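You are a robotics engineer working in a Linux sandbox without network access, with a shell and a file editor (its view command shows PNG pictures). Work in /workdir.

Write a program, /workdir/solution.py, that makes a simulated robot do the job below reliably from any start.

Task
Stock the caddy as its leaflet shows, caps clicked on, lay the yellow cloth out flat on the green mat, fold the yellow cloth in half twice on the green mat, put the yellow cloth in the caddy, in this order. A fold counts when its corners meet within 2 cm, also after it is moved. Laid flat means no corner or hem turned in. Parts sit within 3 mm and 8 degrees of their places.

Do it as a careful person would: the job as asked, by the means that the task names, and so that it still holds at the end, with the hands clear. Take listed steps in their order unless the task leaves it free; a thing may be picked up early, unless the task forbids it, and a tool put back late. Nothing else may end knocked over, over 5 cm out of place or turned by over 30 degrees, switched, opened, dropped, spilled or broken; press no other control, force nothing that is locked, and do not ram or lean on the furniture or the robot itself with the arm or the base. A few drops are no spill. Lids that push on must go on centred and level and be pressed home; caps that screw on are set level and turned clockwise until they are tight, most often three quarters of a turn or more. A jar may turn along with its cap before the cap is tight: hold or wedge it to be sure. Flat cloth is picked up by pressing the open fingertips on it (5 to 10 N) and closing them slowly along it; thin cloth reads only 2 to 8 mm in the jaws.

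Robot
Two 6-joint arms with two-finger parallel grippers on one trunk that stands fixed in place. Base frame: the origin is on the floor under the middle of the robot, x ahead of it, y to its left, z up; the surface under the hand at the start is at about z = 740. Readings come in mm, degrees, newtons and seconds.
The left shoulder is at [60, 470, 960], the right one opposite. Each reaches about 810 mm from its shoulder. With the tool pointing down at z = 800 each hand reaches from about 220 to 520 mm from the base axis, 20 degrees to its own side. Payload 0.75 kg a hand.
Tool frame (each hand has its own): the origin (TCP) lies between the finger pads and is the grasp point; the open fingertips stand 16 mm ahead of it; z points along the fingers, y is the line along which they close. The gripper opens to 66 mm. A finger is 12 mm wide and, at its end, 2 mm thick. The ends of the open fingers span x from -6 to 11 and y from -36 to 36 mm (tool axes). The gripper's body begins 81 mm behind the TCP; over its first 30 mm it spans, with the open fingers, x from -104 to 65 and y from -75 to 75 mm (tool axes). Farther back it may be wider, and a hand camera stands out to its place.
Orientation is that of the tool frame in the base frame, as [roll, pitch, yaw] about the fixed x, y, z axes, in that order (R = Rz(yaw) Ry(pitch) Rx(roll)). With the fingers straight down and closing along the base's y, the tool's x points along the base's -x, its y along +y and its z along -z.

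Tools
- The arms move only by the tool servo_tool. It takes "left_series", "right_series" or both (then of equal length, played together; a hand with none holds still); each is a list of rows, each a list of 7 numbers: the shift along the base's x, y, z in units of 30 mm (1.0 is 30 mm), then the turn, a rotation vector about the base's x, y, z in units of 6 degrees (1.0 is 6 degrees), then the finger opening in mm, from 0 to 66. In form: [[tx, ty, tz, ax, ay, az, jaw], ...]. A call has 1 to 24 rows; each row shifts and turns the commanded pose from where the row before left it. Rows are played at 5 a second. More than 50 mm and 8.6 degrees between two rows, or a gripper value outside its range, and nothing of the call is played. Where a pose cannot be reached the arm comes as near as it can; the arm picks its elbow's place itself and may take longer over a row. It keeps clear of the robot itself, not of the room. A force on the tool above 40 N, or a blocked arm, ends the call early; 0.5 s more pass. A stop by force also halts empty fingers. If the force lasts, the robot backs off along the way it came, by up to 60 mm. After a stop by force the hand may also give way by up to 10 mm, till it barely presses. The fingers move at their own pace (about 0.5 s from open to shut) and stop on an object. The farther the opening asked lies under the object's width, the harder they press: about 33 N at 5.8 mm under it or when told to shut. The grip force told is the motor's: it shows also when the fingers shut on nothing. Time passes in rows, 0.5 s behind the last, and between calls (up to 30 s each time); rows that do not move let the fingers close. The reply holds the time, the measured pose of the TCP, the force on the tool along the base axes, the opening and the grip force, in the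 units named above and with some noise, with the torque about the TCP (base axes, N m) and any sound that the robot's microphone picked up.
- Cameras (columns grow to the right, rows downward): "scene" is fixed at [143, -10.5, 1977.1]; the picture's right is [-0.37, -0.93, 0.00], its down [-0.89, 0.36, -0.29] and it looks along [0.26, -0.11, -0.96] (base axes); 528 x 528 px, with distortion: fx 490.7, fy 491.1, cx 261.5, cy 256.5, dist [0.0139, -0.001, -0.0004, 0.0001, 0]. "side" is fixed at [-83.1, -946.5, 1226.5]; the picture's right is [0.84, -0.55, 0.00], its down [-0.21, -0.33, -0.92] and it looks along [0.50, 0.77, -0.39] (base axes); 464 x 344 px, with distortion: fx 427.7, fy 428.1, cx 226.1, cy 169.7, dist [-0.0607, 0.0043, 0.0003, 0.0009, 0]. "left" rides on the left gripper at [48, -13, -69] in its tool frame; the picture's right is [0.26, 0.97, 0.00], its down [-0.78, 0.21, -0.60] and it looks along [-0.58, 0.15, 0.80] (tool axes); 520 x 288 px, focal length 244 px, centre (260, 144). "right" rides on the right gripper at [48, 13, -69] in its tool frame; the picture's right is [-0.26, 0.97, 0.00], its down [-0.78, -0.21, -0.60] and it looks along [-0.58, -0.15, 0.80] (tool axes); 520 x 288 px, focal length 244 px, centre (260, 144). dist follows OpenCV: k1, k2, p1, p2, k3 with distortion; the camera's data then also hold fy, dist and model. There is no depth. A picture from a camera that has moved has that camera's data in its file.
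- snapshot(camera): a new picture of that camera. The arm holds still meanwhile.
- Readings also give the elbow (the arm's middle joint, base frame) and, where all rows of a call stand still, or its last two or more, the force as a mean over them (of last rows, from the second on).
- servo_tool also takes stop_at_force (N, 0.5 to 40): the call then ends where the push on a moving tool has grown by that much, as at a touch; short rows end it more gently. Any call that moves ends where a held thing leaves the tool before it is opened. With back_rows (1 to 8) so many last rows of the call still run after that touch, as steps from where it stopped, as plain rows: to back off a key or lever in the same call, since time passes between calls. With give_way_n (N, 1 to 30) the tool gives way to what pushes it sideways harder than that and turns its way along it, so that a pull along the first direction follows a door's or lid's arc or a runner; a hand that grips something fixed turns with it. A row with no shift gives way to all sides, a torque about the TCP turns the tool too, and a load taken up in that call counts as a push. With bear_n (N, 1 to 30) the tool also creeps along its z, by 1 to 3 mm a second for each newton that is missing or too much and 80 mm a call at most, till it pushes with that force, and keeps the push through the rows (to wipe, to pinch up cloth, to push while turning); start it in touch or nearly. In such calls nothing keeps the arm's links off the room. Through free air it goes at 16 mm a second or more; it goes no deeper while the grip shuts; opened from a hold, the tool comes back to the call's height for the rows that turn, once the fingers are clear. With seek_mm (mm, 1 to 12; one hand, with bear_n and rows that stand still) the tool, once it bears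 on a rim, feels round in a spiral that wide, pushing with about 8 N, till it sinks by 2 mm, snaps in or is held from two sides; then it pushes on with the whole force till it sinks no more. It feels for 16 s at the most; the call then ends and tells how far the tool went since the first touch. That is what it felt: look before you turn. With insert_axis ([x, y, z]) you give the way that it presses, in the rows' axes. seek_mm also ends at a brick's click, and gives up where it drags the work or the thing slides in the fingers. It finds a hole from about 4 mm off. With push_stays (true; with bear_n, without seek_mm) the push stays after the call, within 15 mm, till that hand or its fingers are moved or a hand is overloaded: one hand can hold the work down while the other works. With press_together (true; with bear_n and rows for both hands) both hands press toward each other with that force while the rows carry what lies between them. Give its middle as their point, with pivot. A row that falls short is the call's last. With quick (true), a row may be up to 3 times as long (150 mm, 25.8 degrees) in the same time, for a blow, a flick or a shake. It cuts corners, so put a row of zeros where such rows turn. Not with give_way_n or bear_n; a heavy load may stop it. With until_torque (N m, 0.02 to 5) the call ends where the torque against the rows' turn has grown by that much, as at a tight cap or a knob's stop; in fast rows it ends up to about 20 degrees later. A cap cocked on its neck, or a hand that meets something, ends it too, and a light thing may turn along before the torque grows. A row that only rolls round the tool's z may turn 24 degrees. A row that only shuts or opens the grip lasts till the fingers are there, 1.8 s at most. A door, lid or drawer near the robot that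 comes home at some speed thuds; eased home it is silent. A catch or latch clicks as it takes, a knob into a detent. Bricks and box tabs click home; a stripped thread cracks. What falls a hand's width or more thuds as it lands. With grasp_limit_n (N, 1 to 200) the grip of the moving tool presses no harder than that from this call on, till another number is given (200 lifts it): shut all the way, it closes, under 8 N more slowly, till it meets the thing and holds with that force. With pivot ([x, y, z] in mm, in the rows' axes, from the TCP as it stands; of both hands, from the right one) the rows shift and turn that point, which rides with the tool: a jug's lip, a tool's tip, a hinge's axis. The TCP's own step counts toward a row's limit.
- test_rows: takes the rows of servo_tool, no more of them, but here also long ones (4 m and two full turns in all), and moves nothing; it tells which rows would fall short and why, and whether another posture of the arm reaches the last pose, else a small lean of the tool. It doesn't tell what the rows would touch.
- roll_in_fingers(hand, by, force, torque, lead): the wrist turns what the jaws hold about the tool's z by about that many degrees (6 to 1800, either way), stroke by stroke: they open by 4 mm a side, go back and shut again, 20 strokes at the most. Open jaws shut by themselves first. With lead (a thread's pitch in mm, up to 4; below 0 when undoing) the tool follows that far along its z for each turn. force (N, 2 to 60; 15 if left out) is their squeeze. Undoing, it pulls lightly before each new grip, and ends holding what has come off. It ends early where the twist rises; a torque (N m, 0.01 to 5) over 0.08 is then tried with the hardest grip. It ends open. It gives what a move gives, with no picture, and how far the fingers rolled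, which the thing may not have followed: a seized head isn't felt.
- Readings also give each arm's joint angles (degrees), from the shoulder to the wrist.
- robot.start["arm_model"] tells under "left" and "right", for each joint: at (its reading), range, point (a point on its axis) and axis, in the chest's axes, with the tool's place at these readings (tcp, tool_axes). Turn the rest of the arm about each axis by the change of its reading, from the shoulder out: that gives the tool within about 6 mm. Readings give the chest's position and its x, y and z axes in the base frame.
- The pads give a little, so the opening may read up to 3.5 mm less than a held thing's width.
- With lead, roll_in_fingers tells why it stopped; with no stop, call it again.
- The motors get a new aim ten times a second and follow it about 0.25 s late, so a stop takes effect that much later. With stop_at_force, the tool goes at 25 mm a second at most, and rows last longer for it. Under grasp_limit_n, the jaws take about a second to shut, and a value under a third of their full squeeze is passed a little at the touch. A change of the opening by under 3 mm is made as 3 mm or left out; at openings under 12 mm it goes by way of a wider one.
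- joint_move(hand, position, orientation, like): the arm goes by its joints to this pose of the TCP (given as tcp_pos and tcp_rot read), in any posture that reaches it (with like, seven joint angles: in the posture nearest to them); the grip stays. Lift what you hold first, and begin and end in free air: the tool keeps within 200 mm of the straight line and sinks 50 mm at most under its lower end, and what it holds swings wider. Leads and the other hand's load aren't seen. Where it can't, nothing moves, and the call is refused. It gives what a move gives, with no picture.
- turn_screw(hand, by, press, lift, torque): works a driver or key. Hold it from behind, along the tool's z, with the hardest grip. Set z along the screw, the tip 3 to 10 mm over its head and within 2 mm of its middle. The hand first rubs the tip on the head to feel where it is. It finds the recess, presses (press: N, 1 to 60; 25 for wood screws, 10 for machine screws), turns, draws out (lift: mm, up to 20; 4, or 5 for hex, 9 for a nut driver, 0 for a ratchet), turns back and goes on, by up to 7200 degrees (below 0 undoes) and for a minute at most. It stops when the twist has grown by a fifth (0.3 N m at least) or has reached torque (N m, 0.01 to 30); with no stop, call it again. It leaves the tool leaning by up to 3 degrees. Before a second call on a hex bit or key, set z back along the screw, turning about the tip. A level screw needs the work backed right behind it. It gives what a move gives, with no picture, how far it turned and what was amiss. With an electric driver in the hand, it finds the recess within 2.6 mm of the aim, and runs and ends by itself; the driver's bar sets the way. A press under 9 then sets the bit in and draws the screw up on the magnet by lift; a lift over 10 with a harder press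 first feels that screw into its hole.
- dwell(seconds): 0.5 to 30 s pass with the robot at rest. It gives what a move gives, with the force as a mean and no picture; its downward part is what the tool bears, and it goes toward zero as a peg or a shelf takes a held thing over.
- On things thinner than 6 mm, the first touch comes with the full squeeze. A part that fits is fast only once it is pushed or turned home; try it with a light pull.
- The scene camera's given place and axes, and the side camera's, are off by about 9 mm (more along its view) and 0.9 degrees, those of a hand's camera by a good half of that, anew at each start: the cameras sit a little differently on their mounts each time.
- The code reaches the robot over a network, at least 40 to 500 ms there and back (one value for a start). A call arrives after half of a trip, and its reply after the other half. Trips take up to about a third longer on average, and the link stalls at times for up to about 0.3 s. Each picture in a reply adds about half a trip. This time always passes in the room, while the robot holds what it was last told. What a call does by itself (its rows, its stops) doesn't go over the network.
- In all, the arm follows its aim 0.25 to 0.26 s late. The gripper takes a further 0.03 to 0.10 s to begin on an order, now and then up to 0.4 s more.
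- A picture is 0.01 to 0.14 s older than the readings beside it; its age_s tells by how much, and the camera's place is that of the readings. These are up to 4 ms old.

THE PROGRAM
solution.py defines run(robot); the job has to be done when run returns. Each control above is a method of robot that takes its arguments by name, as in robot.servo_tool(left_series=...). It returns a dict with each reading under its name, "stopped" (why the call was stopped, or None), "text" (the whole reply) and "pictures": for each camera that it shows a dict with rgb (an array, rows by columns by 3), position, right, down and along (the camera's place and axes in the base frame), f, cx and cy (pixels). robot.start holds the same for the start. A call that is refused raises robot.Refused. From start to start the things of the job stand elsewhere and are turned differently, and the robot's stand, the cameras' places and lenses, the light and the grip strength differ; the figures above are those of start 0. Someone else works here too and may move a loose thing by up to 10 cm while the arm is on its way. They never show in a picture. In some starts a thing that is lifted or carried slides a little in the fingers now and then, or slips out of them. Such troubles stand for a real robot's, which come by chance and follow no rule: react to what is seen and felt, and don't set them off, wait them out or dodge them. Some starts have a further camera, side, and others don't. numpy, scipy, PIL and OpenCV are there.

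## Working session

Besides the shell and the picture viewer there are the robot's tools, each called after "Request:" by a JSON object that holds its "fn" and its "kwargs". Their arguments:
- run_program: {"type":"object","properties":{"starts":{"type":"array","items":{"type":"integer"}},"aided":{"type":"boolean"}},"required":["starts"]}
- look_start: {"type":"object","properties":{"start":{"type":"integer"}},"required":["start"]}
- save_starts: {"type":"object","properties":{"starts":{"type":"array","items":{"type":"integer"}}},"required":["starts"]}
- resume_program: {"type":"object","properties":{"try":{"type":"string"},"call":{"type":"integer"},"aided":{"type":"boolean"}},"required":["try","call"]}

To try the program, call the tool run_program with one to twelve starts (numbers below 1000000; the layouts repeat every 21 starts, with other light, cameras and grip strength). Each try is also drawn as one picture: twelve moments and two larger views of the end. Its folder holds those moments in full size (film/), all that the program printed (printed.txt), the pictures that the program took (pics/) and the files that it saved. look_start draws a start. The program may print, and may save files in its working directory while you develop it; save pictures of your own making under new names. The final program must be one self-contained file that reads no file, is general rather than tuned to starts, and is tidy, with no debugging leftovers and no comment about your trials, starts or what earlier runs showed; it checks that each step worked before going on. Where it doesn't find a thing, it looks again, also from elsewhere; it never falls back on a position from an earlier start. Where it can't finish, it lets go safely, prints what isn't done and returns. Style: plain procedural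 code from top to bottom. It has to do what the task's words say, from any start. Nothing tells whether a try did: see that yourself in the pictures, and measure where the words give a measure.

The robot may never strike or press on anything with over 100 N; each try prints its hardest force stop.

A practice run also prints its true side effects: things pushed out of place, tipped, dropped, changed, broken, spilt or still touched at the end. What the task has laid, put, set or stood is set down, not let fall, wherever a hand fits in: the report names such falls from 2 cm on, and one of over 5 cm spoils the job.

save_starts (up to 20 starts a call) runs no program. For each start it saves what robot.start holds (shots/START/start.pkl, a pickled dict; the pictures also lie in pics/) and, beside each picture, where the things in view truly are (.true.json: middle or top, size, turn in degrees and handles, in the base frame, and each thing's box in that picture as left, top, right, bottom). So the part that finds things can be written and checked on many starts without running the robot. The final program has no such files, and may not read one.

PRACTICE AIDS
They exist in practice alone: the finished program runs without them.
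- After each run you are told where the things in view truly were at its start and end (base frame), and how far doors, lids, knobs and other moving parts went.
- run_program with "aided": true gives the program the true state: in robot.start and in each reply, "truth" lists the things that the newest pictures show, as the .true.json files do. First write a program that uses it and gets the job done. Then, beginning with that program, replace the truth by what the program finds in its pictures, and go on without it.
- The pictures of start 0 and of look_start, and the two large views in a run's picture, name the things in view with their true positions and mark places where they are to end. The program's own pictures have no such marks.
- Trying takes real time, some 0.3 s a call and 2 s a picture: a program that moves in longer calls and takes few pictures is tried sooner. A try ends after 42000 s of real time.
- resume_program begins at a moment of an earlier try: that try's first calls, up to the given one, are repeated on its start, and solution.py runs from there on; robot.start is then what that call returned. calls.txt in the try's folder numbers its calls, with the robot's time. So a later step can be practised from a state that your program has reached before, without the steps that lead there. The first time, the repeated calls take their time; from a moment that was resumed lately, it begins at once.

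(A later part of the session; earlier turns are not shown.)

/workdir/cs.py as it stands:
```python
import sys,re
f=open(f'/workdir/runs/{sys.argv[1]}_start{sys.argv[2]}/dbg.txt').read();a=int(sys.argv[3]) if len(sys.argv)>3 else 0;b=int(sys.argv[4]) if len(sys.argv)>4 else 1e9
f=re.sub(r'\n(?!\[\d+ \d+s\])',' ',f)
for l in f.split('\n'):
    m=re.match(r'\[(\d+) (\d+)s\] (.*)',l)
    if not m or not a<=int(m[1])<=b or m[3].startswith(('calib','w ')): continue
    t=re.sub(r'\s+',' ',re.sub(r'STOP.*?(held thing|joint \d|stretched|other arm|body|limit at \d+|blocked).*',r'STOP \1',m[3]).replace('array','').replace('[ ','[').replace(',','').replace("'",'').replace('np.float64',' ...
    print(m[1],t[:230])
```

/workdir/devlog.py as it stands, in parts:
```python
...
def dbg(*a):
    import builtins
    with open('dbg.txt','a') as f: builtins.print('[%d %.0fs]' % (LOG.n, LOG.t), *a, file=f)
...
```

```bash
cd /workdir && cat src/parts.py; cat cq.py ov.py
```

```text
# ---------------------------------------------------------------- finding the parts

# Profiles from the foot up: height, radius and the colour above that height. For the flat brush, half its thickness.
PROFILES = {
    "bottle": [(0, 17, "blue"), (28, 17, "pale"), (68, 17, "blue"), (75, 16.5, "blue"), (82, 11, "pale"),
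               (86, 11, "pale"), (87, 9, "pale"), (96, 9, "pale"), (97, 6, "pale"), (106, 6, "pale")],
    "tube": [(0, 12, "pale"), (72, 12, "pale"), (73, 11, "pale"), (76, 11, "pale"), (77, 8, "any"), (83, 8, "any")],
    "brush": [(0, 7, "yellow"), (30, 7, "yellow"), (58, 5, "any"), (67, 5, "dark"), (68, 4.2, "dark"), (90, 4.2, "dark")],
    "puffer": [(0, 14, "red"), (26, 14, "red"), (32, 18, "red"), (40, 20.4, "red"), (48, 21, "red"), (57, 19.6, "red"),
               (65, 16, "red"), (71, 11, "red"), (75, 4.5, "dark"), (112, 1.5, "dark")],
    "lid": [(0, 12.3, "green"), (16, 12.3, "green")],
    "cap": [(0, 11, "orange"), (24, 11, "orange")]}
BRUSH_HALF_WIDTH = 12.6
HUES = {"blue": (205, 22, 0.5), "red": (0, 13, 0.6), "orange": (23, 9, 0.45), "yellow": (45, 10, 0.62),
        "green": (122, 17, 0.45), "cloth": (40, 17, 0.4)}


def colour_map(view, colour):
    """How much each pixel looks like a colour, from 0 to 1."""
    maps = view.setdefault("maps", {})
    if colour not in maps:
        hue, sat, val = hue_sat_val(view)
        level = mat_brightness(view)
        if colour == "mat":
            maps[colour] = mat_colour(view) * (1 - colour_map(view, "green"))
        elif colour == "any":
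            maps[colour] = 1 - colour_map(view, "mat")
        elif colour == "pale":
            maps[colour] = ramp(sat, 0.3 + 0.12 * hue_near(hue, 80, 45), 0.2) * ramp(val, 0.5 * level, 0.7 * level)
        elif colour == "dark":
            maps[colour] = ramp(val, 0.75 * level, 0.55 * level) * ramp(sat, 0.55, 0.4)
        else:
            middle, width, least = HUES[colour]
            maps[colour] = hue_near(hue, middle, width) * ramp(sat, least - 0.08, least + 0.08) * ramp(val, 0.08, 0.13)
    return maps[colour]


def height_of(name):
    return PROFILES[name][-1][0]


def section(name, z):
    """Radius and colour at a height."""
    heights, radii, colours = zip(*PROFILES[name])
    return np.interp(z, heights, radii), colours[np.searchsorted(heights, z, "right") - 1]


def rings(name, step=4.0):
    """Points on a part's surface in its own frame, ring above ring."""
    heights = np.union1d([row[0] for row in PROFILES[name]], np.arange(0, height_of(name), step))
    round_ = np.array([towards(a) for a in np.arange(0, 360, 7.5)])
    square = round_ / np.linalg.norm(round_, 5, axis=1, keepdims=True)
    radii = [section(name, z)[0] for z in heights]
    return np.array([(square * [r, BRUSH_HALF_WIDTH, 0] if name == "brush" else r * round_) + z * UP
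                     for r, z in zip(radii, heights)])


def part_evidence(view, name, feet):
    """For each place of the foot: how far a view speaks for the part standing there, and how much of it is in sight."""
    facing = at((view["t"] - feet).T, np.zeros(len(feet))).T
    facing /= np.maximum(np.linalg.norm(facing, axis=1, keepdims=True), 1e-6)
    across = np.cross(facing, UP)
    total, seen, levels = np.zeros(len(feet)), np.zeros(len(feet)), np.linspace(0.1, 0.92, 7) * height_of(name)
    for z in levels:
        radius, colour = section(name, z)
        like, mat = colour_map(view, colour), colour_map(view, "mat")
        wide = 1.3 * (BRUSH_HALF_WIDTH if name == "brush" else radius) + 4
        inside = project(view, feet + z * UP + radius * np.array([0.6 * facing + k * across for k in (-0.5, 0.5)]))
        outside = project(view, feet + z * UP + wide * np.array([-across, across]))
        free = sample(view["free"], inside, order=0).mean(0)
        total += free * ((sample(like, inside) - 0.7 * sample(mat, inside)).mean(0)
                         - 0.8 * (sample(like, outside) * sample(view["free"], outside, order=0)).mean(0))
        seen += free
    ground = project(view, feet + 30 * np.array([-across, across, facing]))
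    total += 0.25 * seen * (sample(colour_map(view, "mat"), ground).max(0) - 1)
    return total / len(levels), seen / len(levels)


def search_part(name, views, near=None, reach=0):
    """The likeliest place of a part's foot on the mat and its score, over all the mat or near a place."""
    x, y, _ = S["caddy"]
    if near is None:
        feet = grid(np.arange(245, x + 160, 6), np.arange(y - 300, y + 480, 6), TABLE)
        feet = feet[(np.abs(to_caddy(feet)[:, :2]) > CADDY_HIGH[:2] + 5).any(1)]
    else:
        feet = near + grid(*[np.arange(-reach, reach + 1, 3)] * 2, 0)
    for fine in (grid(*[np.arange(-6, 7, 1)] * 2, 0), None):
        evidence = np.array([part_evidence(view, name, feet) for view in views])
        scores = evidence[:, 0].sum(0) / (evidence[:, 1].sum(0) + 0.08 * len(views))
        best = feet[scores.argmax()]
        if fine is not None:
            feet = best + fine
    return best, scores.max()


def silhouette(view, points):
    """Those points of a stack of rings that lie on its outline in a view: their indices, pixels and normals."""
    pixels = project(view, points)
    low = np.clip(pixels.reshape(-1, 2).min(0), -300, 800) - 8
    scaled = np.clip((pixels - low) * 3, 0, 3000)
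    mask = np.zeros(tuple(scaled.reshape(-1, 2).max(0)[::-1].astype(int) + 24), np.uint8)
    for pair in zip(scaled, scaled[1:]):
        cv2.fillConvexPoly(mask, cv2.convexHull(np.rint(np.vstack(pair)).astype(np.int32)), 1)
    depth = cv2.distanceTransform(mask, cv2.DIST_L2, 5)
    scaled = scaled.reshape(-1, 2)
    chosen = np.flatnonzero(sample(depth, scaled) < 1.8)
    slope = np.gradient(cv2.GaussianBlur(mask.astype(np.float32), (0, 0), 4))
    normals = -np.c_[sample(slope[1], scaled[chosen]), sample(slope[0], scaled[chosen])]
    normals /= np.maximum(np.linalg.norm(normals, axis=1, keepdims=True), 1e-9)
    _, spread = np.unique(np.rint(scaled[chosen] / 6), axis=0, return_index=True)
    return chosen[spread], pixels.reshape(-1, 2)[chosen[spread]], normals[spread]


def colour_borders(view, name, pose, own):
    """Points on the near side of a part where one colour meets another: as `silhouette`, with the colour inside."""
    out = []
    for below, above in zip(PROFILES[name], PROFILES[name][1:]):
        if below[2] != above[2] and above[1] > 4.6:
            ring = own[own[:, 0, 2] == above[0]][0]
            placed = ring @ pose[1].T + pose[0]
            outward = np.cross(np.roll(placed, -1, 0) - np.roll(placed, 1, 0), pose[1][:, 2])
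            near = np.flatnonzero([unit(n) @ unit(view["t"] - p) > 0.25 for n, p in zip(outward, placed)])
            way, colour = (-1, above[2]) if below[2] in ("pale", "any") else (1, below[2])
            for k in near:
                before, here, after, up = project(view, np.array([placed[k - 1], placed[k], placed[(k + 1) % len(ring)],
                                                                  placed[k] + way * pose[1][:, 2]]))
                normal = unit((after - before)[::-1] * [1, -1])
                out.append((ring[k], here, normal * np.sign(normal @ (up - here)), colour))
    return out


def part_edges(view, name, pose, radius, hidden=None):
    """Points of a part's edges in its own frame with the pixels found for them and normals; and how many were sought.

    Points between the two heights in `hidden` are left out."""
    own = rings(name)
    chosen, start, normals = silhouette(view, own @ pose[1].T + pose[0])
    sought = [(point, pixel, normal, section(name, point[2])[1])
              for point, pixel, normal in zip(own.reshape(-1, 3)[chosen], start, normals)]
    points, start, normals, colours = map(np.array, zip(*sought, *colour_borders(view, name, pose, own)))
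    steps = np.arange(-radius - 2, radius + 2.01, 0.5)
    line = start[:, None] + steps[:, None] * normals[:, None]
    rgb = cv2.GaussianBlur(view["rgb"].astype(np.float32), (0, 0), 0.7)
    profile = np.stack([sample(rgb[..., c], line) for c in range(3)], -1)
    change = np.linalg.norm(profile[:, 5:-3] - profile[:, 3:-5], axis=2)
    like = np.zeros(line.shape[:2])
    for colour in set(colours):
        like[colours == colour] = sample(colour_map(view, colour), line[colours == colour])
    free = sample(view["free"], line, order=0)
    change *= free[:, 8:] * free[:, :-8]
    steps = steps[4:-4]
    strength = change * (0.1 + like[:, :-8]) * (1.25 - like[:, 8:]) * np.exp(-0.7 * (steps / radius)**2)
    row, best = np.arange(len(points)), np.clip(strength.argmax(1), 1, len(steps) - 2)
    before, peak, after = change[row, best - 1], change[row, best], change[row, best + 1]
    offset = steps[best] + 0.5 * np.clip(0.5 * (before - after) / np.minimum(before - 2 * peak + after, -1e-6), -1, 1)
    in_sight = free[:, free.shape[1] // 2] > 0
    if hidden:
        in_sight &= (points[:, 2] < hidden[0]) | (points[:, 2] > hidden[1])
    found = (strength[row, best] > 3) & in_sight
    return (points[found], (start + offset[:, None] * normals)[found], normals[found]), in_sight.sum()


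def fit_part(name, views, pose_for, spread, start, radii=(6, 4, 2.5)):
    """Fits the numbers that `pose_for` turns into a pose. Returns them and the share of the outline that agrees."""
    x = np.array(start, float)

    def errors(x):
        p, R = pose_for(x)
        return np.concatenate([edge_errors(view, e[0] @ R.T + p, *e[1:]) for view, (e, _) in zip(views, edges)])

    for radius in radii:
        edges = [part_edges(view, name, pose_for(x), radius) for view in views]
        x = least_squares(lambda x: np.r_[softened(errors(x), radius / 4), (x - start) / spread], x, x_scale=spread).x
    return x, (np.abs(errors(x)) < 1.3).sum() / max(sum(count for _, count in edges), 25)


def standing(x):
    return at(x, TABLE), turn([0, 0, x[2]])


def fit_standing(name, views, foot):
    """Place and yaw of a part that stands near `foot`, and how well that fits."""
    fits = [fit_part(name, views, standing, np.array([8, 8, 40.0]), [foot[0], foot[1], yaw])
            for yaw in (np.arange(-75, 90, 30) if name == "brush" else [0])]
    return max(fits, key=lambda fit: fit[1])
import sys,re,subprocess
for st in sys.argv[2:]:
    out=subprocess.run(['python3','cs.py',sys.argv[1],st],capture_output=True,text=True).stdout.split('\n')
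    print('== start',st); line=''
    for l in out:
        m=re.match(r'(\d+) (see \d+|gave up|FOLD\d|END|hang|laid) (\[\[.*\]\]) ([\d.]+) ([\d.]+)',l)
        if m:
            if line: print(line)
            z=[int(c.split()[2])-740 for c in m[3].strip('[]').split('|')]
            line=f'{m[1]} {m[2]} {m[4]} top{float(m[5])-740:.0f} '+(str(z) if m[2].startswith(('see','gave')) else m[3])
        elif ' area ' in l: line+=' fl'+l.split()[4]
        elif ' hem ' in l: line+=' hem '+'/'.join(l.split()[2:4])
        elif ' pinch ' in l: line+=' '+' '.join(a[0].upper()+b for a,b in re.findall(r'(left|right) \(\[.*?\]\) ([\d.]+)',l))
        elif ' slid ' in l: line+=' slid'
        elif 'STOP' in l and 'held thing' not in l: line+=' STOP'
        elif 'stretched' in l: line+=' str'+l.split()[-1]
        elif ' lost ' in l and l.split()[-1]!='0': line+=' lost'+l.split()[-1]
        elif ' width ' in l or 'transfer' in l or 'fold' in l: line+=' '+' '.join(l.split()[1:])
    print(line)
# ov.py RUN START[:from:to] ... : top-down orthophotos (env CAM, default left), with true corners -> v/a.jpg
from offl import *
import sys,os
cam=os.environ.get('CAM','left');ims=[];lab=[];st=float(os.environ.get('MM',2.0))
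for spec in sys.argv[2:]:
    s0,a,b=(list(map(int,spec.split(':')))+[1,10**9])[:3]
    V,K=views_of(f'runs/{sys.argv[1]}_start{s0}',[cam],a,b)
    for v in V:
        if cam in HANDS and v['t'][2]<1060: continue
        c=[t for t in v['truth'] or [] if t['name']=='yellow cloth']
        m=on_plane(v,np.array([260.,160.]),748) if cam in HANDS else np.array([430,S['caddy'][1]+280,748.]);cs=[]
        if c: cs=from_caddy(np.array(c[0]['own_corners'])-at(K['c0'],TABLE));m=from_caddy(np.array(c[0]['centre'])-at(K['c0'],TABLE))
        s=(np.arange(220)-110)*st;X,Y=np.meshgrid(m[0]-s,m[1]-s,indexing='ij')
        P=np.dstack([X,Y,np.full_like(X,748)]);im=cv2.remap(v['rgb'],project(v,P).astype(np.float32),None,cv2.INTER_CUBIC)
        g=im.astype(np.float32);L=g[...,0];y=(g[...,0]>g[...,2]*1.5)&(g[...,0]>g[...,1])
        if y.sum()>100:
            lo,hi=np.percentile(L[y],(1,99.5));g[y]=(np.clip((L[y]-lo)/(hi-lo+1e-3),0,1)[:,None]*0.75+0.25)*[255,225,90]
        im=np.ascontiguousarray(g.astype(np.uint8))
        for i,q in enumerate(cs):
            e=on_plane(v,project(v,q),748);u=((m[1]-e[1])/st+110,(m[0]-e[0])/st+110);dots(im,u,(255,0,0),2);cv2.putText(im,str(i),(int(u[0])+3,int(u[1])-3),0,0.45,(0,0,255),1)
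        ims.append(im);lab.append(f"{s0} n{v['n']}")
montage(ims,'v/a.jpg',cols=int(os.environ.get('COLS',8)),labels=lab)
```

```bash
cd /workdir && cat src/stock.py; cat exp/e6.py
```

```text
# ---------------------------------------------------------------- stocking the caddy

HOLES = {"bottle": (101.5, 69.5), "tube": (101.5, 21.7), "brush": (101.5, -20), "puffer": (101.5, -67.3)}
CLOSES = {"lid": "tube", "cap": "bottle"}
SEAT_HEIGHT = {"bottle": 4, "tube": 4, "brush": 4, "puffer": 4, "lid": 76, "cap": 90}  # of the foot, over the mat
ENTRY_HEIGHT = {"bottle": 26, "tube": 26, "brush": 26, "puffer": 26, "lid": 87, "cap": 110}
GRIP_HEIGHT = {"bottle": 60, "tube": 60, "brush": 62, "puffer": 50, "lid": 10, "cap": 12}
GRIP_FORCE = {"bottle": 25, "tube": 20, "brush": 25, "puffer": 28, "lid": 28, "cap": 28}
SQUEEZED = {"puffer": (31, 72)}  # heights between which the grip changes a part's outline
PAD = np.array([4.0, 0, 8])  # the middle of the pads, in the tool's frame
CARRY_HEIGHT = 122.0
PART_VIEWS = {"right": [((380, -430, 1020), 0, -20), ((360, -240, 1020), 20, -22), ((350, -100, 985), 50, -8)],
              "left": [((335, 90, 1010), -45, -22)]}


def seat_of(name):
    return from_caddy(np.array([*HOLES[CLOSES.get(name, name)], SEAT_HEIGHT[name]], float))


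def grip_width(name, across=0):
    if name == "brush":
        return 2 * (section(name, 50)[0] if across else BRUSH_HALF_WIDTH)
    return 2 * section(name, GRIP_HEIGHT[name])[0]


def gripper_pieces(opening):
    """Points all over each finger and each block of the gripper's body, in the tool's frame."""
    fingers = [np.array([[x, side * (opening / 2 + share * min(2 + 0.48 * d, 23)), TIP - d] for d in range(0, 85, 4)
                         for x in np.linspace(max(-0.42 * d, -29), min(10 + 0.27 * d, 27), 3 + d // 10)
                         for share in (0.1, 1)]) for side in (-1, 1)]
    blocks = [(np.linspace(-32, 22, 5), np.linspace(-76, 76, 13), (-68, -97)),
              (np.linspace(35, 66, 3), np.linspace(-5, 28, 3), (-66, -90)),
              (np.linspace(-106, -40, 5), np.linspace(-48, 48, 7), (-92, -135))]
    return fingers + [np.vstack([grid(xs, ys, z) for z in zs]) for xs, ys, zs in blocks]


def clearance(points, but=None):
    """The least distance from these points to the caddy, its leaflet and the parts."""
    local = to_caddy(points)
    gaps = [np.max(np.abs(local) - CADDY_HIGH, 1), S["leaflet"] + 0.3 * local[:, 2] - points[:, 0]]
    for name, foot in [*S["feet"].items(), *((name, seat_of(name)) for name in S["seated"])]:
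        if name not in (but, CLOSES.get(but)):
            heights, radii, _ = zip(*PROFILES[name])
            z = points[:, 2] - foot[2]
            radius = BRUSH_HALF_WIDTH if name == "brush" else np.interp(z, heights, radii)
            gaps.append(np.maximum(np.linalg.norm((points - foot)[:, :2], axis=1) - radius, z - heights[-1]))
    return np.min(gaps)


def strain(hand, pose):
    """How awkward a pose is for an arm: 0 when easy, over 100 when out of the question."""
    q, span = joints_at(hand, pose), wrist_span(hand, pose)
    return (200 * (not within_limits(hand, q) or span > 594) + max(0, span - 560) / 4 + max(0, 30 - abs(q[4]))
            + max(0, abs(q[3]) - 40) / 4 + max(0, abs(q[5]) - 110) / 4)


def would_reach(hand, poses):
    last, rows = tool_pose(hand), []
    for pose in poses:
        rows.append([*((pose[0] - last[0]) / 30).tolist(), *(turn_vector(pose[1] @ last[1].T) / 6).tolist(), OPEN])
        last = pose
    return not any("fall short" in key for key in call("test_rows", **{hand + "_series": rows}))


def grip_pose(name, foot, azimuth, lean):
    return pose_with(PAD, foot + GRIP_HEIGHT[name] * UP, tool_frame(azimuth, lean))


def grip_cost(name, foot, azimuth, lean, opening, rise):
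    pose = grip_pose(name, foot, azimuth, lean)
    points = np.vstack(gripper_pieces(opening)) @ pose[1].T + pose[0]
    to_heap = np.linalg.norm(points[points[:, 2] < TABLE + 35, None, :2] - S["heap"][:, :2], axis=2)
    return (max(strain("right", pose), strain("right", shifted(pose, rise * UP)))
            + 4 * max(0, 7 - clearance(points, name)) + max(0, 12 - np.min(to_heap, initial=99))
            + abs(wrap(azimuth - radial("right", foot))) / 40)


def plan_grips(name, foot, yaw):
    """Ways to carry a part to its seat, best first: lean, azimuth at the pick, azimuth at the seat, width held."""
    seat, plans = seat_of(name), []
    for lean in (0, 8, 14, 20, 26, 32, 38, 44):
        if name == "brush":
            pairs = [(yaw + k + flip, S["caddy"][2] + k, grip_width(name, k)) for k in (0, 90, -90) for flip in (-180, 0, 180)]
        else:
            azimuth = min(range(-45, 91, 15), key=lambda a: grip_cost(name, seat, a, lean, grip_width(name) + 6, 50))
            pairs = [(a, azimuth, grip_width(name)) for a in radial("right", foot) + np.arange(-90, 91, 15)]
        plans += [(grip_cost(name, foot, pick, lean, width + 16, CARRY_HEIGHT) + abs(lean - 18) / 6
                   + grip_cost(name, seat, place, lean, width + 6, 50), lean, pick, place, width)
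                  for pick, place, width in pairs]
    dbg("plans", [np.round(p, 1).tolist() for p in sorted(plans)[:2]])
    return [plan[1:] for plan in sorted(plans) if plan[0] < 200]


def note_heap(views):
    """Notes where on the mat the crumpled cloth lies."""
    places = grid(np.arange(250, 720, 10), S["caddy"][1] + np.arange(-200, 520, 10), TABLE + 4)
    free = np.array([sample(view["free"], project(view, places), order=0) for view in views])
    cloth = np.array([sample(colour_map(view, "cloth"), project(view, places)) for view in views])
    S["heap"] = places[(cloth * free).sum(0) > 0.75 * free.sum(0) + 0.2]


def note_parts(views):
    for name in PROFILES:
        if name not in S["seated"]:
            foot, score = search_part(name, views)
            dbg("seen", name, foot, round(score, 2))
            S["feet"].pop(name, None)
            if score > 0.25:
                S["feet"][name] = foot
    note_heap(views)


def survey(hand):
    return [look_from(hand, (np.array(place, float), tool_frame(azimuth, lean))) for place, azimuth, lean in PART_VIEWS[hand]]


def rise(hand, z):
    pose = tool_pose(hand)
    if pose[0][2] < z:
        go(hand, (at(pose[0], z), pose[1]))


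def descend(hand, pose, stages):
    """Comes down on a pose in stages, each of which puts right what the last one missed."""
    for height in stages:
        if not go(hand, shifted(pose, height * UP), step=26):
            return False
    return True


def pick_part(name):
    """Takes a standing part. Returns its pose in the tool's frame and the yaw it is to get, or None."""
    foot = S["feet"][name]
    middle = foot + height_of(name) / 2 * UP
    first = look_from("right", viewpoint("right", middle, radial("right", foot), 5, 200, 890))
    foot, score = search_part(name, [first], foot, 15)
    x, fit = fit_standing(name, [first], foot)
    dbg("first", name, x, round(score, 2), round(fit, 2))
    if score < 0.25 or fit < 0.4:
        return None
    foot = S["feet"][name] = at(x, TABLE)
    for lean, azimuth, place, width in plan_grips(name, foot, x[2])[:8]:
        grip = grip_pose(name, foot, azimuth, lean)
        above = shifted(grip, (height_of(name) + 32 - GRIP_HEIGHT[name]) * UP)
        high = at(grip[0], max(890, above[0][2])), grip[1]
        if would_reach("right", [high, grip]):
            break
    else:
        raise Stuck(f"the {name} is out of reach")
    swing({"right": high})
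    go("right", above, above)
    second = look("right")
    (x2, fit), yaw = fit_part(name, [second], standing, np.array([8, 8, 10.0]), x, (14, 8, 4, 2.5)), x[2]
    x, both = fit_part(name, [first, second], standing, np.array([8, 8, 10.0]), x2, (4, 2.5))
    dbg("second", x2, round(fit, 2), x, round(both, 2), lean, round(azimuth), place)
    if fit < 0.4:
        return None
    if name == "brush":
        azimuth += x[2] - yaw
    grip = grip_pose(name, at(x, TABLE), azimuth, lean)
    S["jaw"]["right"] = min(width + 16, OPEN)
    if not descend("right", grip, (30, 12, 0)):
        return None
    dbg("off", tool_pose("right")[0] - grip[0])
    still(["right"], [0], grasp_limit_n=GRIP_FORCE[name])
    dbg("width", reading("right", "gripper_width"), reading("right", "grasp_force"))
    if abs(reading("right", "gripper_width") - width + 1.5) > 7:
        still(["right"], [min(width + 16, OPEN)])
        return None
    p, R = tool_pose("right")
    yaw = x[2] if name == "brush" else azimuth
    held = (at(x, TABLE) - p) @ R * [1, 0, 1], R.T @ turn([0, 0, yaw])
    return held, yaw + place - azimuth - S["caddy"][2]


def tool_for(held, foot, yaw):
    return pose_with(held[0], foot, turn([0, 0, yaw]) @ held[1].T)


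def held_pose(held):
    p, R = tool_pose("right")
    return p + R @ held[0], R @ held[1]


def blanked(view, pieces, margin):
    """The view with these convex pieces, each a set of points, left out."""
    hidden = np.zeros(view["free"].shape, np.uint8)
    for points in pieces:
        cv2.fillConvexPoly(hidden, cv2.convexHull(np.clip(project(view, points), -3000, 3000).astype(np.int32)), 1)
    return dict(view, free=view["free"] * (1 - cv2.dilate(hidden, np.ones((2 * margin + 1,) * 2, np.uint8))))


def without(view, poses):
    """The view with these parts, given with their poses, left out."""
    stacks = [rings(name, 20) @ R.T + p for name, (p, R) in poses.items()]
    return blanked(view, [np.vstack(pair) for stack in stacks for pair in zip(stack, stack[1:])], 3)


def without_gripper(view, hand, margin):
    if view["name"] == hand:
        return view
    p, R = tool_pose(hand)
    return blanked(view, [points @ R.T + p for points in gripper_pieces(reading(hand, "gripper_width"))], margin)


def in_front(view, pose, but=None):
    """The poses of the seated parts that are nearer to the camera than a pose."""
    poses = {name: (seat_of(name), turn([0, 0, S["caddy"][2]])) for name in S["seated"] if name != but}
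    distance = np.linalg.norm((pose[0] - view["t"])[:2])
    return {name: other for name, other in poses.items()
            if np.linalg.norm((other[0] - view["t"])[:2]) < distance - 20 or CLOSES.get(name, "") == but}


def hole_rims():
    """Samples of the rims of the rack's empty holes, in the caddy's frame."""
    out = [np.zeros((0, 9))]
    for name in set(HOLES) - set(S["seated"]):
        corners = rings(name)[0] + 0.5 * np.array([towards(a) for a in np.arange(0, 360, 7.5)])
        if name == "brush":
            corners = np.array([[7.5, 13.5, 0], [-7.5, 13.5, 0], [-7.5, -13.5, 0], [7.5, -13.5, 0]])
        corners = corners[::2 if name != "brush" else 1] + at(HOLES[name], RACK_HIGH[2])
        out += [line_samples(a, b, np.cross(unit(b - a), UP), 2.5) for a, b in zip(corners, np.roll(corners, -1, 0))]
    return np.vstack(out)


def sunk(pose):
    """The heights on a part that the rack hides."""
    return -1, TABLE + RACK_HIGH[2] + 2 - pose[0][2]


def rack_edges(view, radius):
    """Edges of the caddy, of its empty holes and of the parts that stand in it, all placed in the room."""
    upright = turn([0, 0, S["caddy"][2]])
    seated = {name: (seat_of(name), upright) for name in S["seated"]}
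    bare = without(view, seated)
    points, pixels, normals = caddy_edges(bare, radius)
    edges = [(from_caddy(points), pixels, normals)]
    rims = hole_rims()
    rims = np.c_[from_caddy(rims[:, :3]), rims[:, 3:6] @ upright.T, rims[:, 6:] @ upright.T]
    if len(rims):
        pixels, normals, found = find_edges(bare, np.minimum(brightness(view), 90), rims, radius, 5)
        edges.append((rims[found, :3], pixels[found], normals[found]))
    for name, pose in seated.items():
        points, pixels, normals = part_edges(without(view, in_front(view, pose, name)), name, pose, radius,
                                             sunk(pose))[0]
        edges.append((points @ upright.T + pose[0], pixels, normals))
    return [np.vstack(column) for column in zip(*edges)]


def sight(name, held):
    """Sees the held part and the rack with both hands' cameras, and notes if the caddy has crept.

    Returns how the part lies in the fingers; the same with the arm's own error added, to steer by; and how much of the
    part's outline agrees."""
    still(["right"], [0])
    views, (p, R) = [look(hand) for hand in HANDS], tool_pose("right")
    grip = held[0] + held[1][:, 2] * GRIP_HEIGHT[name]

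    def in_tool(x):
        turned = turn([x[15], x[16], 0]) @ held[1] @ turn([0, 0, x[17]])
        return grip + x[12:15] - turned[:, 2] * GRIP_HEIGHT[name], turned

    def scene(x):
        fitted = [dict(view, R=view["R"] @ turn(y[:3]), t=view["t"] + y[3:] - at(x[18:], 0))
                  for view, y in zip(views, (x[:6], x[6:12]))]
        swivel = fitted[1]["R"] @ views[1]["R"].T
        foot, axes = in_tool(x)
        return fitted, (fitted[1]["t"] + swivel @ (p + R @ foot - views[1]["t"]), swivel @ R @ axes)

    def errors(x):
        fitted, (foot, axes) = scene(x)
        return (np.concatenate([edge_errors(view, *edges) for view, edges in zip(fitted, rack)]),
                np.concatenate([edge_errors(view, e[0] @ axes.T + foot, *e[1:]) for view, (e, _) in zip(fitted, part)]))

    start = x = np.r_[S.get("drift", np.zeros(12)), np.zeros(8)]
    drift = 1.0 if "drift" in S else 3.0
    spread = np.r_[[0.3] * 3, [2 * drift] * 3, [0.2] * 3, [drift] * 3, 2, 0.7, 3, 1.5, 4, 2.5, 1, 1]
    for radius in (10, 6, 4, 2.5, 2.5):
        fitted, pose = scene(x)
        rack = [rack_edges(without(without_gripper(view, "right", 4), {name: pose}), radius) for view in fitted]
        part = [part_edges(without(without_gripper(view, "right", 0), in_front(view, pose)), name, pose, radius, hidden)
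                for view, hidden in zip(fitted, (sunk(pose), SQUEEZED.get(name, sunk(pose))))]
        x = least_squares(lambda x: np.r_[0.5 * softened(np.concatenate(errors(x)), radius / 4), (x - start) / spread],
                          x, x_scale=spread, max_nfev=8).x
    fit = (np.abs(errors(x)[1]) < 1.3).sum() / max(sum(count for _, count in part), 25)
    S["drift"], S["caddy"] = x[:12] * np.repeat([0, 1, 0, 1], 3), S["caddy"] + at(x[18:], 0)
    S["FIT"], (foot, axes) = scene(np.r_[x[:18], 0, 0])
    dbg("sight", x, round(fit, 2), [len(e[0]) for e in rack], [len(e[0][0]) for e in part], name,
        "EST", foot + axes[:, 2] * height_of(name) / 2 - seat_of(name) - height_of(name) / 2 * UP, round(tilt(axes)), "TRUE", true_off(name))
    return in_tool(x), ((foot - p) @ R, R.T @ axes), fit


def tilt(axes):
    return np.degrees(np.arccos(min(axes[2, 2], 1.0)))


def caddy_agreement(view):
    """The share of the caddy's visible outline that is found where the caddy is thought to be."""
    view = without(without_gripper(view, "right", 5), {name: standing([*seat_of(name)[:2], 0]) for name in S["seated"]})
    fitted, edges = fitted_to_caddy(view, (8, 4, 2.5), (0.4, 0.4, 0.4, 3, 3, 3))
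    outline = from_caddy(box_outline(CADDY_LOW, CADDY_HIGH, to_caddy(view["t"]), 6)[:, :3])
    moved = np.linalg.norm(fitted["t"] - view["t"])
    share = len(edges[0]) / max(sample(view["free"], project(fitted, outline), order=0).sum(), 20)
    dbg("caddy agrees", round(share, 2), round(moved, 1))
    return share if moved < 9 else 0


def find_caddy(hand):
    """Finds the caddy anew after it has been moved."""
    middle = from_caddy(np.zeros(3))
    views = [without_gripper(look_from(hand, viewpoint(hand, middle, radial(hand, middle) + azimuth, 10, 450)), "right", 5)
             for azimuth in (-15, 5)]
    caddy = max((search_caddy(view, S["caddy"], 120) for view in views), key=lambda found: found[1])[0]
    for radius in (12, 8, 4, 2.5):
        edges = [caddy_edges(view, radius, caddy) for view in views]
        caddy = least_squares(lambda x: softened(np.concatenate(
            [edge_errors(view, from_caddy(e[0], x), *e[1:]) for view, e in zip(views, edges)] + [0.01 * (x - caddy)]),
            radius / 4), caddy).x
    dbg("caddy", S["caddy"], "->", caddy)
    S["caddy"] = caddy


def watch(name):
    """Brings the left hand's camera to bear on a part's seat, making sure of the caddy's place."""
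    for attempt in range(2):
        target = at(seat_of(name), TABLE + 0.5 * ENTRY_HEIGHT[name] + 20)
        view = look_from("left", viewpoint("left", target, radial("left", target) + 7, 24, 320, 920))
        if attempt or caddy_agreement(view) > 0.4:
            return
        find_caddy("left")


def mouth_of(name):
    """The mouth of a part's seat, and axes there: outwards from the shoulder, leftwards and up."""
    mouth = at(seat_of(name), TABLE + ENTRY_HEIGHT[name])
    return mouth, turn([0, 0, radial("right", mouth)])


def off_mouth(name, steer):
    mouth, axes = mouth_of(name)
    dbg("   at", (held_pose(steer)[0] - mouth) @ axes, reading("right", "contact_force"), S["sounds"])
    return (held_pose(steer)[0] - mouth) @ axes


def lead_foot(name, steer, *offsets, step=9):
    """Shifts the tool so that the held part's foot passes through these offsets from the mouth of its seat."""
    now, axes = off_mouth(name, steer), mouth_of(name)[1]
    go("right", *[shifted(tool_pose("right"), axes @ (offset - now)) for offset in np.array(offsets)], step=step, rest=1)
    return off_mouth(name, steer)


def upright_at(name, held, yaw, offset):
    mouth, axes = mouth_of(name)
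    return tool_for(held, mouth + axes @ offset, yaw + S["caddy"][2])


def insert(name, steer, yaw):
    """Lowers the part into its seat and pushes it home. False if it has met the rim instead.

    A part for the rack lands a little short and slides outwards until it sinks in; a cap comes straight down."""
    depth, short = ENTRY_HEIGHT[name] - SEAT_HEIGHT[name], 0 if name in CLOSES else -2.5
    S["sounds"] = ""
    lead_foot(name, steer, (short - 2, -1, 6))
    for _ in range(3):
        off = lead_foot(name, steer, (short, 0, 2))
        if abs(off[0] - short) < 1.6 and abs(off[1]) < 0.7:
            break
    off = lead_foot(name, steer, (short, 0, -2), (short / 2, 0, -3.5), (0, 0, -5))
    if off[2] > -3:
        off = lead_foot(name, steer, (0, -1.5, -3), (0, 1.5, -3), (0, 0, -3.5))
    if off[2] > -3:
        return False
    for height in (-0.6 * depth, -depth, -depth):
        if off[2] > 2 - depth:
            go("right", upright_at(name, steer, yaw, (0, 0, height)), step=9, rest=1)
            off = off_mouth(name, steer)
    if name in CLOSES and off[2] > 5 - depth:
        off = lead_foot(name, steer, *[(*(4 * towards(a)[:2]), off[2]) for a in range(0, 361, 60)], (0, 0, off[2] - 2))
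    if off[2] > 6 - depth:
        return False
    for force in (12, 19, 26, 32) if name in CLOSES else (4,):
        if "snap" not in S["sounds"]:
            press(["right"], force)
            off_mouth(name, steer)
    press(["right"], 0)
    return name not in CLOSES or "snap" in S["sounds"]


def set_part(name, held, yaw):
    """Carries the held part to its seat and sets it in. False if it has slipped out on the way."""
    S["feet"].pop(name)
    go("right", shifted(tool_pose("right"), (TABLE + CARRY_HEIGHT - held_pose(held)[0][2]) * UP), step=30)
    go("right", upright_at(name, held, yaw, (-45, -20, CARRY_HEIGHT - ENTRY_HEIGHT[name])), step=30)
    watch(name)
    steer = held
    for attempt in range(9):
        if reading("right", "gripper_width") < 4:
            return False
        off = off_mouth(name, steer)
        if off[2] < 5:
            lead_foot(name, steer, (*off[:2], 18), step=20)
        go("right", *[upright_at(name, steer, yaw, offset) for offset in ((-26, -12, 26), (-10, -5, 13))], step=20)
        held, steer, fit = sight(name, held)
        if fit < 0.35 or off_mouth(name, steer)[2] < 6 or tilt(held_pose(steer)[1]) > 3.5 + attempt / 3:
            continue
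        if insert(name, steer, yaw):
            held, steer, fit = sight(name, held)
            foot, axes = held_pose(steer)
            if name in CLOSES or fit > 0.35 and np.linalg.norm(foot - seat_of(name)) < 6 and tilt(axes) < 7:
                break
    else:
        raise Stuck(f"the {name} does not go into its place")
    still(["right"], [min(max(reading("right", "gripper_width"), grip_width(name)) + 12, OPEN)])
    go("right", shifted(tool_pose("right"), (height_of(name) - GRIP_HEIGHT[name] + 35) * UP), step=20)
    S["seated"].append(name)
    return True


def stock(name):
    for attempt in range(5):
        rise("right", 890)
        if attempt or name not in S["feet"]:
            note_parts(survey("right"))
        got = name in S["feet"] and pick_part(name)
        done = got and set_part(name, *got)
        swing({"left": PARKED["left"]})
        if done:
            return
    raise Stuck(f"the {name} could not be taken")


def prepare(robot):
    begin(robot)
    S.update(feet={}, seated=[])
    swing(PARKED, OPEN)
    S["caddy"], score = search_caddy(look("scene"))
    views = calibrate("right", 1)[0] + survey("right")
    swing({"right": PARKED["right"]})
    views += calibrate("left", 0)[0] + survey("left")
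    swing({"left": PARKED["left"]})
    S["leaflet"] = S["caddy"][0] + 158
    note_parts(views)
NAMES=dict(bottle='blue spray bottle',tube='swab tube',brush='yellow dusting brush',puffer='red air puffer',cap='orange spray cap',lid='green swab lid')
def true_off(name):
    t,c=true(NAMES[name]),true('white cleaning')
    if t and c: return (np.array(t['centre'])-c['centre'])[:2]-HOLES[CLOSES.get(name,name)],t['centre'][2]-height_of(name)/2-740-SEAT_HEIGHT[name],t.get('tilt')
def run(robot):
    prepare(robot)
    for name in PROFILES:
        try:
            stock(name)
        except Stuck as e:
            print(e); break
        look("right")
        dbg("DONE", name, true_off(name))
    rise("right", 890)
    look_from("right", viewpoint("right", seat_of("brush") + 50 * UP, 10, 15, 260))
```

```bash
cd /workdir; cp src/fold.py exp/fold_022.py; cp src/cloth.py exp/cloth_022.py; python3 cq.py 022 1 2 3 5 6 7 9 10 11 13 14 19 | grep -v "FOLD\|hang\|laid\|END" | sed -e 's/ top[0-9]*//; s/\[[-0-9, ]*\]//; s/see //' | cut -c1-70; cat pol.py
```

```text
== start 1
30 0 0.27  fl21.6 hem 0/False L5.9
49 1 0.27  fl49.2 hem 133/False L9.8 R2.4 str253
74 2 0.27  fl106.1 hem 122/False lost2 L4.5 R2.4 str229
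98 3 0.27  fl44.9 hem 140/False lost4 L15.0 R11.2 str215 fold: dropped
127 4 0.27  fl23.2 hem 300/False L12.9
146 5 0.27  fl42.7 hem 97/False L10.8 R2.8 str257
169 6 0.27  fl61.1 hem 122/False L2.4 R3.1 str206
191 7 0.27  fl18.5 slid
203 8 0.27  fl53.9 hem 72/False L2.4 R2.4 str237
224 gave up 0.27  fl23.2
== start 2
23 0 0.24  fl13.5 hem 0/False L2.8
42 1 0.28  fl17.6 hem 300/False lost22 L1.6
61 2 0.33  fl21.3 hem 38/False L8.4 R4.0 str355 STOP
89 3 0.36  fl119.2 hem 149/False L4.7 R2.5 str196
110 4 0.74  fl19.1 hem 99/False L2.2 R3.1 str363
136 5 0.43  fl204.6 hem 96/False L2.5 R4.3 str185
157 6 0.42  fl112.3 hem 123/False L2.2 R3.1 str349
181 7 0.41  fl79.6 hem 100/False L2.8 R2.8 str167
202 8 0.45  fl51.9 hem 110/False L4.0 R3.4 str279
224 gave up 0.41  fl28.1
== start 3
23 0 0.27  fl22.1 hem 0/False L11.9
40 1 0.4  fl70.1 hem 54/False L3.1 R2.6 str250
62 2 0.87  fl13.5 slid
74 3 0.99  fl7.1 L2.6 R2.6 fold1 True
== start 5
31 0 0.28  fl15.6 hem 0/False L3.4
48 1 0.31  fl49.2 hem 85/False L2.2 R2.2 str319
73 2 0.43  fl94.4 hem 144/False L7.3 R2.8 str337
97 3 0.46  fl133.6 hem 73/False L2.8 R3.1 str224
118 4 0.51  fl19.9 hem 129/False L4.2 R2.0 str306
139 5 0.52  fl138.7 hem 140/False L3.1 R1.7 str318
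162 6 0.4  fl47.8 hem 81/False L1.7 R2.8 str198
184 7 0.91  fl16.2 slid
196 8 0.99  fl12.3 hem 79/False L3.4 R2.2 str256
217 gave up 0.71  fl56.0
== start 6
23 0 0.29  fl21.0 hem 0/False L4.0
42 1 0.52  fl51.2 hem 45/False L9.5 R2.5 str217
67 2 0.92  fl24.3 slid
79 3 0.98  fl5.2 L2.5 R2.5 fold1 True
== start 7
16 0 0.3  fl32.1 hem 0/False L4.0
35 1 0.49  fl58.1 hem 95/False L7.0 R2.2 str238
57 2 0.6  fl25.3 hem 280/False L3.7 R2.2 str214
81 3 0.59  fl25.4 hem 97/False L2.2 R7.3 str268
103 4 0.86  fl10.2 slid
115 5 0.98  fl7.0 L2.6 R2.4 fold1 True
== start 9
30 0 0.28  fl48.5 hem 0/False L0.0
45 1 0.28  fl47.9 hem 300/False L8.8
64 2 0.38  fl60.3 hem 75/False L2.8 R2.4 str182
87 3 0.71  fl52.5 hem 120/False L3.1 R2.8 str342
111 4 0.5  fl82.4 hem 93/False L9.4 R2.4 str216
132 5 0.86  fl24.5 slid
144 6 0.98  fl43.1 hem 179/False L2.4 R2.4 str251
165 7 0.86  fl24.6 slid
177 8 0.95  fl45.4 hem 43/False L6.6 R2.4 str260
198 gave up 0.86  fl16.6
== start 10
30 0 0.26  fl22.3 hem 0/False L2.5
47 1 0.26  fl96.2 hem 121/False lost4 L3.8 R2.7 str280
70 2 0.26  fl33.9 hem 100/False L3.4 R3.6 str142
91 3 0.26  fl30.6 hem 101/False L3.1 R2.3 str345
116 4 0.26  fl68.9 hem 125/False L3.6 R3.6 str325
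141 5 0.26  fl82.0 hem 194/False L2.7 R3.6 str288
163 6 0.26  fl104.1 hem 175/False L2.5 R2.9 str324
187 7 0.26  fl108.0 hem 146/False L2.7 R3.6 str331
210 8 0.26  fl103.5 hem 94/False L4.4 R4.2 str206
232 gave up 0.26  fl116.2
== start 11
23 0 0.26  fl45.6 hem 0/False L12.5
42 1 0.36  fl91.6 hem 300/False L11.3 fold: dropped [0.0 65.5]
61 2 0.36  fl47.2 hem 300/False L2.4
80 3 0.46  fl128.4 hem 85/False L10.8 R2.4 str322
104 4 0.37  fl78.0 hem 144/False L10.6 R2.9 str315
126 5 0.35  fl53.5 hem 236/False L8.2 R2.2 str292
150 6 0.39  fl45.3 hem 165/False L2.9 R12.0 str311
172 7 0.41  fl109.6 hem 249/False L2.4 R3.6 str177
193 8 0.42  fl62.2 hem 116/False L2.9 R6.7 str343
216 gave up 0.38  fl74.2
== start 13
23 0 0.3  fl55.0 hem 0/False L3.1
42 1 0.47  fl49.4 hem 93/False L3.1 R3.5 str247
64 2 0.59  fl13.4 hem 91/False L2.4 R4.9 str269
85 3 0.89  fl6.7 slid
97 4 0.98  fl4.9 L2.4 R2.4 fold1 True
== start 14
30 0 0.26  fl52.1 hem 0/False L2.6
47 1 0.36  fl19.7 hem 60/False L10.7 R3.2 str252
69 2 0.44  fl67.9 hem 292/False STOP STOP STOP
82 3 0.44  fl44.0 hem 300/False L2.3
101 4 0.41  fl60.0 hem 90/False L7.0 R11.9 str260
124 5 0.49  fl52.8 hem 114/False L2.9 R2.9 str239
145 6 0.62  fl35.8 hem 39/False L2.6 R2.6 str270
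169 7 0.87  fl9.8 slid
181 8 1.0  fl5.4 L2.6 R2.6 fold1 True
== start 19
23 0 0.23  fl32.7 hem 0/False L2.9
40 1 0.23  fl41.6 hem 92/False L6.1 R1.9 str328
66 2 0.23  fl143.7 hem 194/False L3.8 R6.1 str289
88 3 0.23  fl87.1 hem 156/False L2.7 R3.8 str292
110 4 0.23  fl78.4 hem 152/False STOP
125 5 0.23  fl98.1 hem 196/False STOP
138 6 0.23  fl97.3 hem 247/False L4.0 R0.0
155 7 0.23  fl110.5 hem 260/False L3.0 R2.4 str262
177 8 0.23  fl121.7 hem 162/False L2.4 R2.2 str238
201 gave up 0.23  fl12.9 L2.7 R2.2 fold1 True
# pol.py RUN START[:from:to]... : run the grip choice offline on logged looks -> v/a.jpg
from offl import *
import sys,time
def looks(run,a=0,b=1e9):
    V,K=views_of(run,['left','right','scene'],a,b)
    return [V[i-2:i+1] for i in range(2,len(V)) if [v['name'] for v in V[i-2:i+1]]==['scene','left','right'] and V[i]['n']-V[i-2]['n']<6],K
def draw(vs,ch,K,poses,half=240):
    v=vs[1];m=middle_of(ch);s=np.arange(-half,half,1.6);X,Y=np.meshgrid(m[0]-s,m[1]-s,indexing='ij')
    im=cv2.remap(v['rgb'],project(v,np.dstack([X,Y,np.full_like(X,746)])).astype(np.float32),None,cv2.INTER_CUBIC)
    f=lambda p:np.stack([m[1]-p[...,1]+half,m[0]-p[...,0]+half],-1)/1.6
    o=outline_of(ch);dots(im,f(o[::2]),(255,255,255),.5)
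    for i,c in tips_of(o): u=f(o[i]);cv2.putText(im,'%d'%c,(int(u[0]),int(u[1])),0,.4,(0,255,255),1)
    c=[t for t in v['truth'] or [] if t['name']=='yellow cloth']
    if c: dots(im,f(from_caddy(np.array(c[0]['own_corners'])-at(K['c0'],TABLE))),(0,0,0),2.5)
    for h,(p,R) in (poses or {}).items(): dots(im,f(np.array([p+R@[5,y,16] for y in(-23,23)])),(255,0,0) if h=='left' else (0,80,255),3)
    return im
if __name__=='__main__':
    ims=[];lab=[];QUIET=True
    for spec in sys.argv[2:]:
        st,*ab=map(int,spec.split(':'));sets,K=looks(f'runs/{sys.argv[1]}_start{st}',*ab);S['margin']=14
        for vs in sets:
            m=middle_of(cloth_chart(vs[:1],on_mat(250,270),(10,),520));ch=cloth_chart(vs,m,FLAT)
            if area_of(ch)<0.8: ch=cloth_chart(vs,m,HEAPED)
            t=time.time();cost,poses,op,sure=best_pair(ch,[])
            if poses is None: cost,h,p=best_tip(ch,[]);poses={h:p}
            ims.append(draw(vs,ch,K,poses));lab.append(f"{st}/{vs[1]['n']} c{cost:.0f} {'S' if sure else ''} {time.time()-t:.1f}s")
    montage(ims,'v/a.jpg',cols=5,labels=lab)
```

```bash
cd /workdir && cat > t25.py <<'E'
import sys,re,ast,glob
import numpy as np
np.set_printoptions(precision=0,suppress=True,linewidth=200)
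for f in sorted(glob.glob('runs/02[012]_start*/dbg.txt')):
    L=open(f).read().split('\n')
    for i,l in enumerate(L):
        if '] FOLD1' in l:
            c=np.array(ast.literal_eval(re.search(r'\[\[.*\]\]',l)[0]))
            p=[x for x in L[:i] if '] see' in x or 'gave up' in x][-1]; c0=np.array(ast.literal_eval(re.search(r'\[\[.*\]\]',p)[0]))
            pin=[x for x in L[:i] if '] pinch' in x][-1]; tips=[np.array([float(v) for v in t.split(',')]) for t in re.findall(r'array\(\[(.*?)\]\)',pin)]
            if np.abs(c-c0).max()<3: continue
            out=[]
            for t,s in zip(tips,(1,-1)):
                a=np.argsort(-s*c0[:,1])[:2]; a=a[np.argsort(c0[a,0])]  # near, far ; far one ends below? 
                u=(c0[a[1]]-c0[a[0]])[:2]; n=np.linalg.norm(u); u=u/n
                out.append('off %5.1f len %3.0f near-far %s'%((t[:2]-c0[a].mean(0)[:2])@u,n,c[a[0]]-c[a[1]]))
            print(f[5:16],' | '.join(out),L[i+1].split('area')[1][:36])
E
python3 t25.py
```

```text
021_start1/ off -404.4 len 295 near-far [-14   2   3] | off -396.3 len 287 near-far [  6  -2 -10]  0.54 flaw 6.6 [149. 301. 149. 298.]
021_start13 off -408.1 len 293 near-far [-5  5 -6] | off -418.2 len 288 near-far [-9  6 -1]  0.52 flaw 6.3 [143. 296. 147. 300.]
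021_start2/ off -406.6 len 285 near-far [  2  12 -13] | off -423.6 len 296 near-far [-6  5 -2]  0.53 flaw 8.6 [147. 299. 148. 299.]
021_start5/ off -414.7 len 278 near-far [-12   0   9] | off -408.5 len 292 near-far [14 12  2]  0.53 flaw 11.8 [147. 307. 146. 301.
021_start6/ off -423.8 len 287 near-far [-19 -24  -4] | off -412.0 len 278 near-far [-21   1   0]  0.52 flaw 8.4 [138. 295. 153. 302.]
021_start9/ off -409.3 len 285 near-far [-8  3  0] | off -403.7 len 291 near-far [-4  1 -6]  0.49 flaw 23.4 [150. 299. 122. 289.
022_start13 off   3.4 len 296 near-far [ 12 -11  -1] | off  -1.8 len 292 near-far [-3 -8 -1]  0.53 flaw 10.2 [146. 303. 148. 299.
022_start14 off  -0.6 len 294 near-far [-4 -2 -1] | off   0.7 len 296 near-far [-2 -2 -1]  0.53 flaw 4.5 [146. 298. 146. 302.]
022_start3/ off  -5.7 len 290 near-far [-14 -12   3] | off  -1.9 len 295 near-far [-6 -3 -1]  0.54 flaw 5.5 [150. 299. 147. 302.]
022_start6/ off   1.0 len 295 near-far [-1 -6 -1] | off   0.8 len 295 near-far [-3 -2 -3]  0.54 flaw 5.7 [146. 300. 149. 302.]
022_start7/ off   0.6 len 293 near-far [-26  13   0] | off   3.7 len 292 near-far [-3 14  0]  0.53 flaw 10.2 [141. 301. 149. 301.
```

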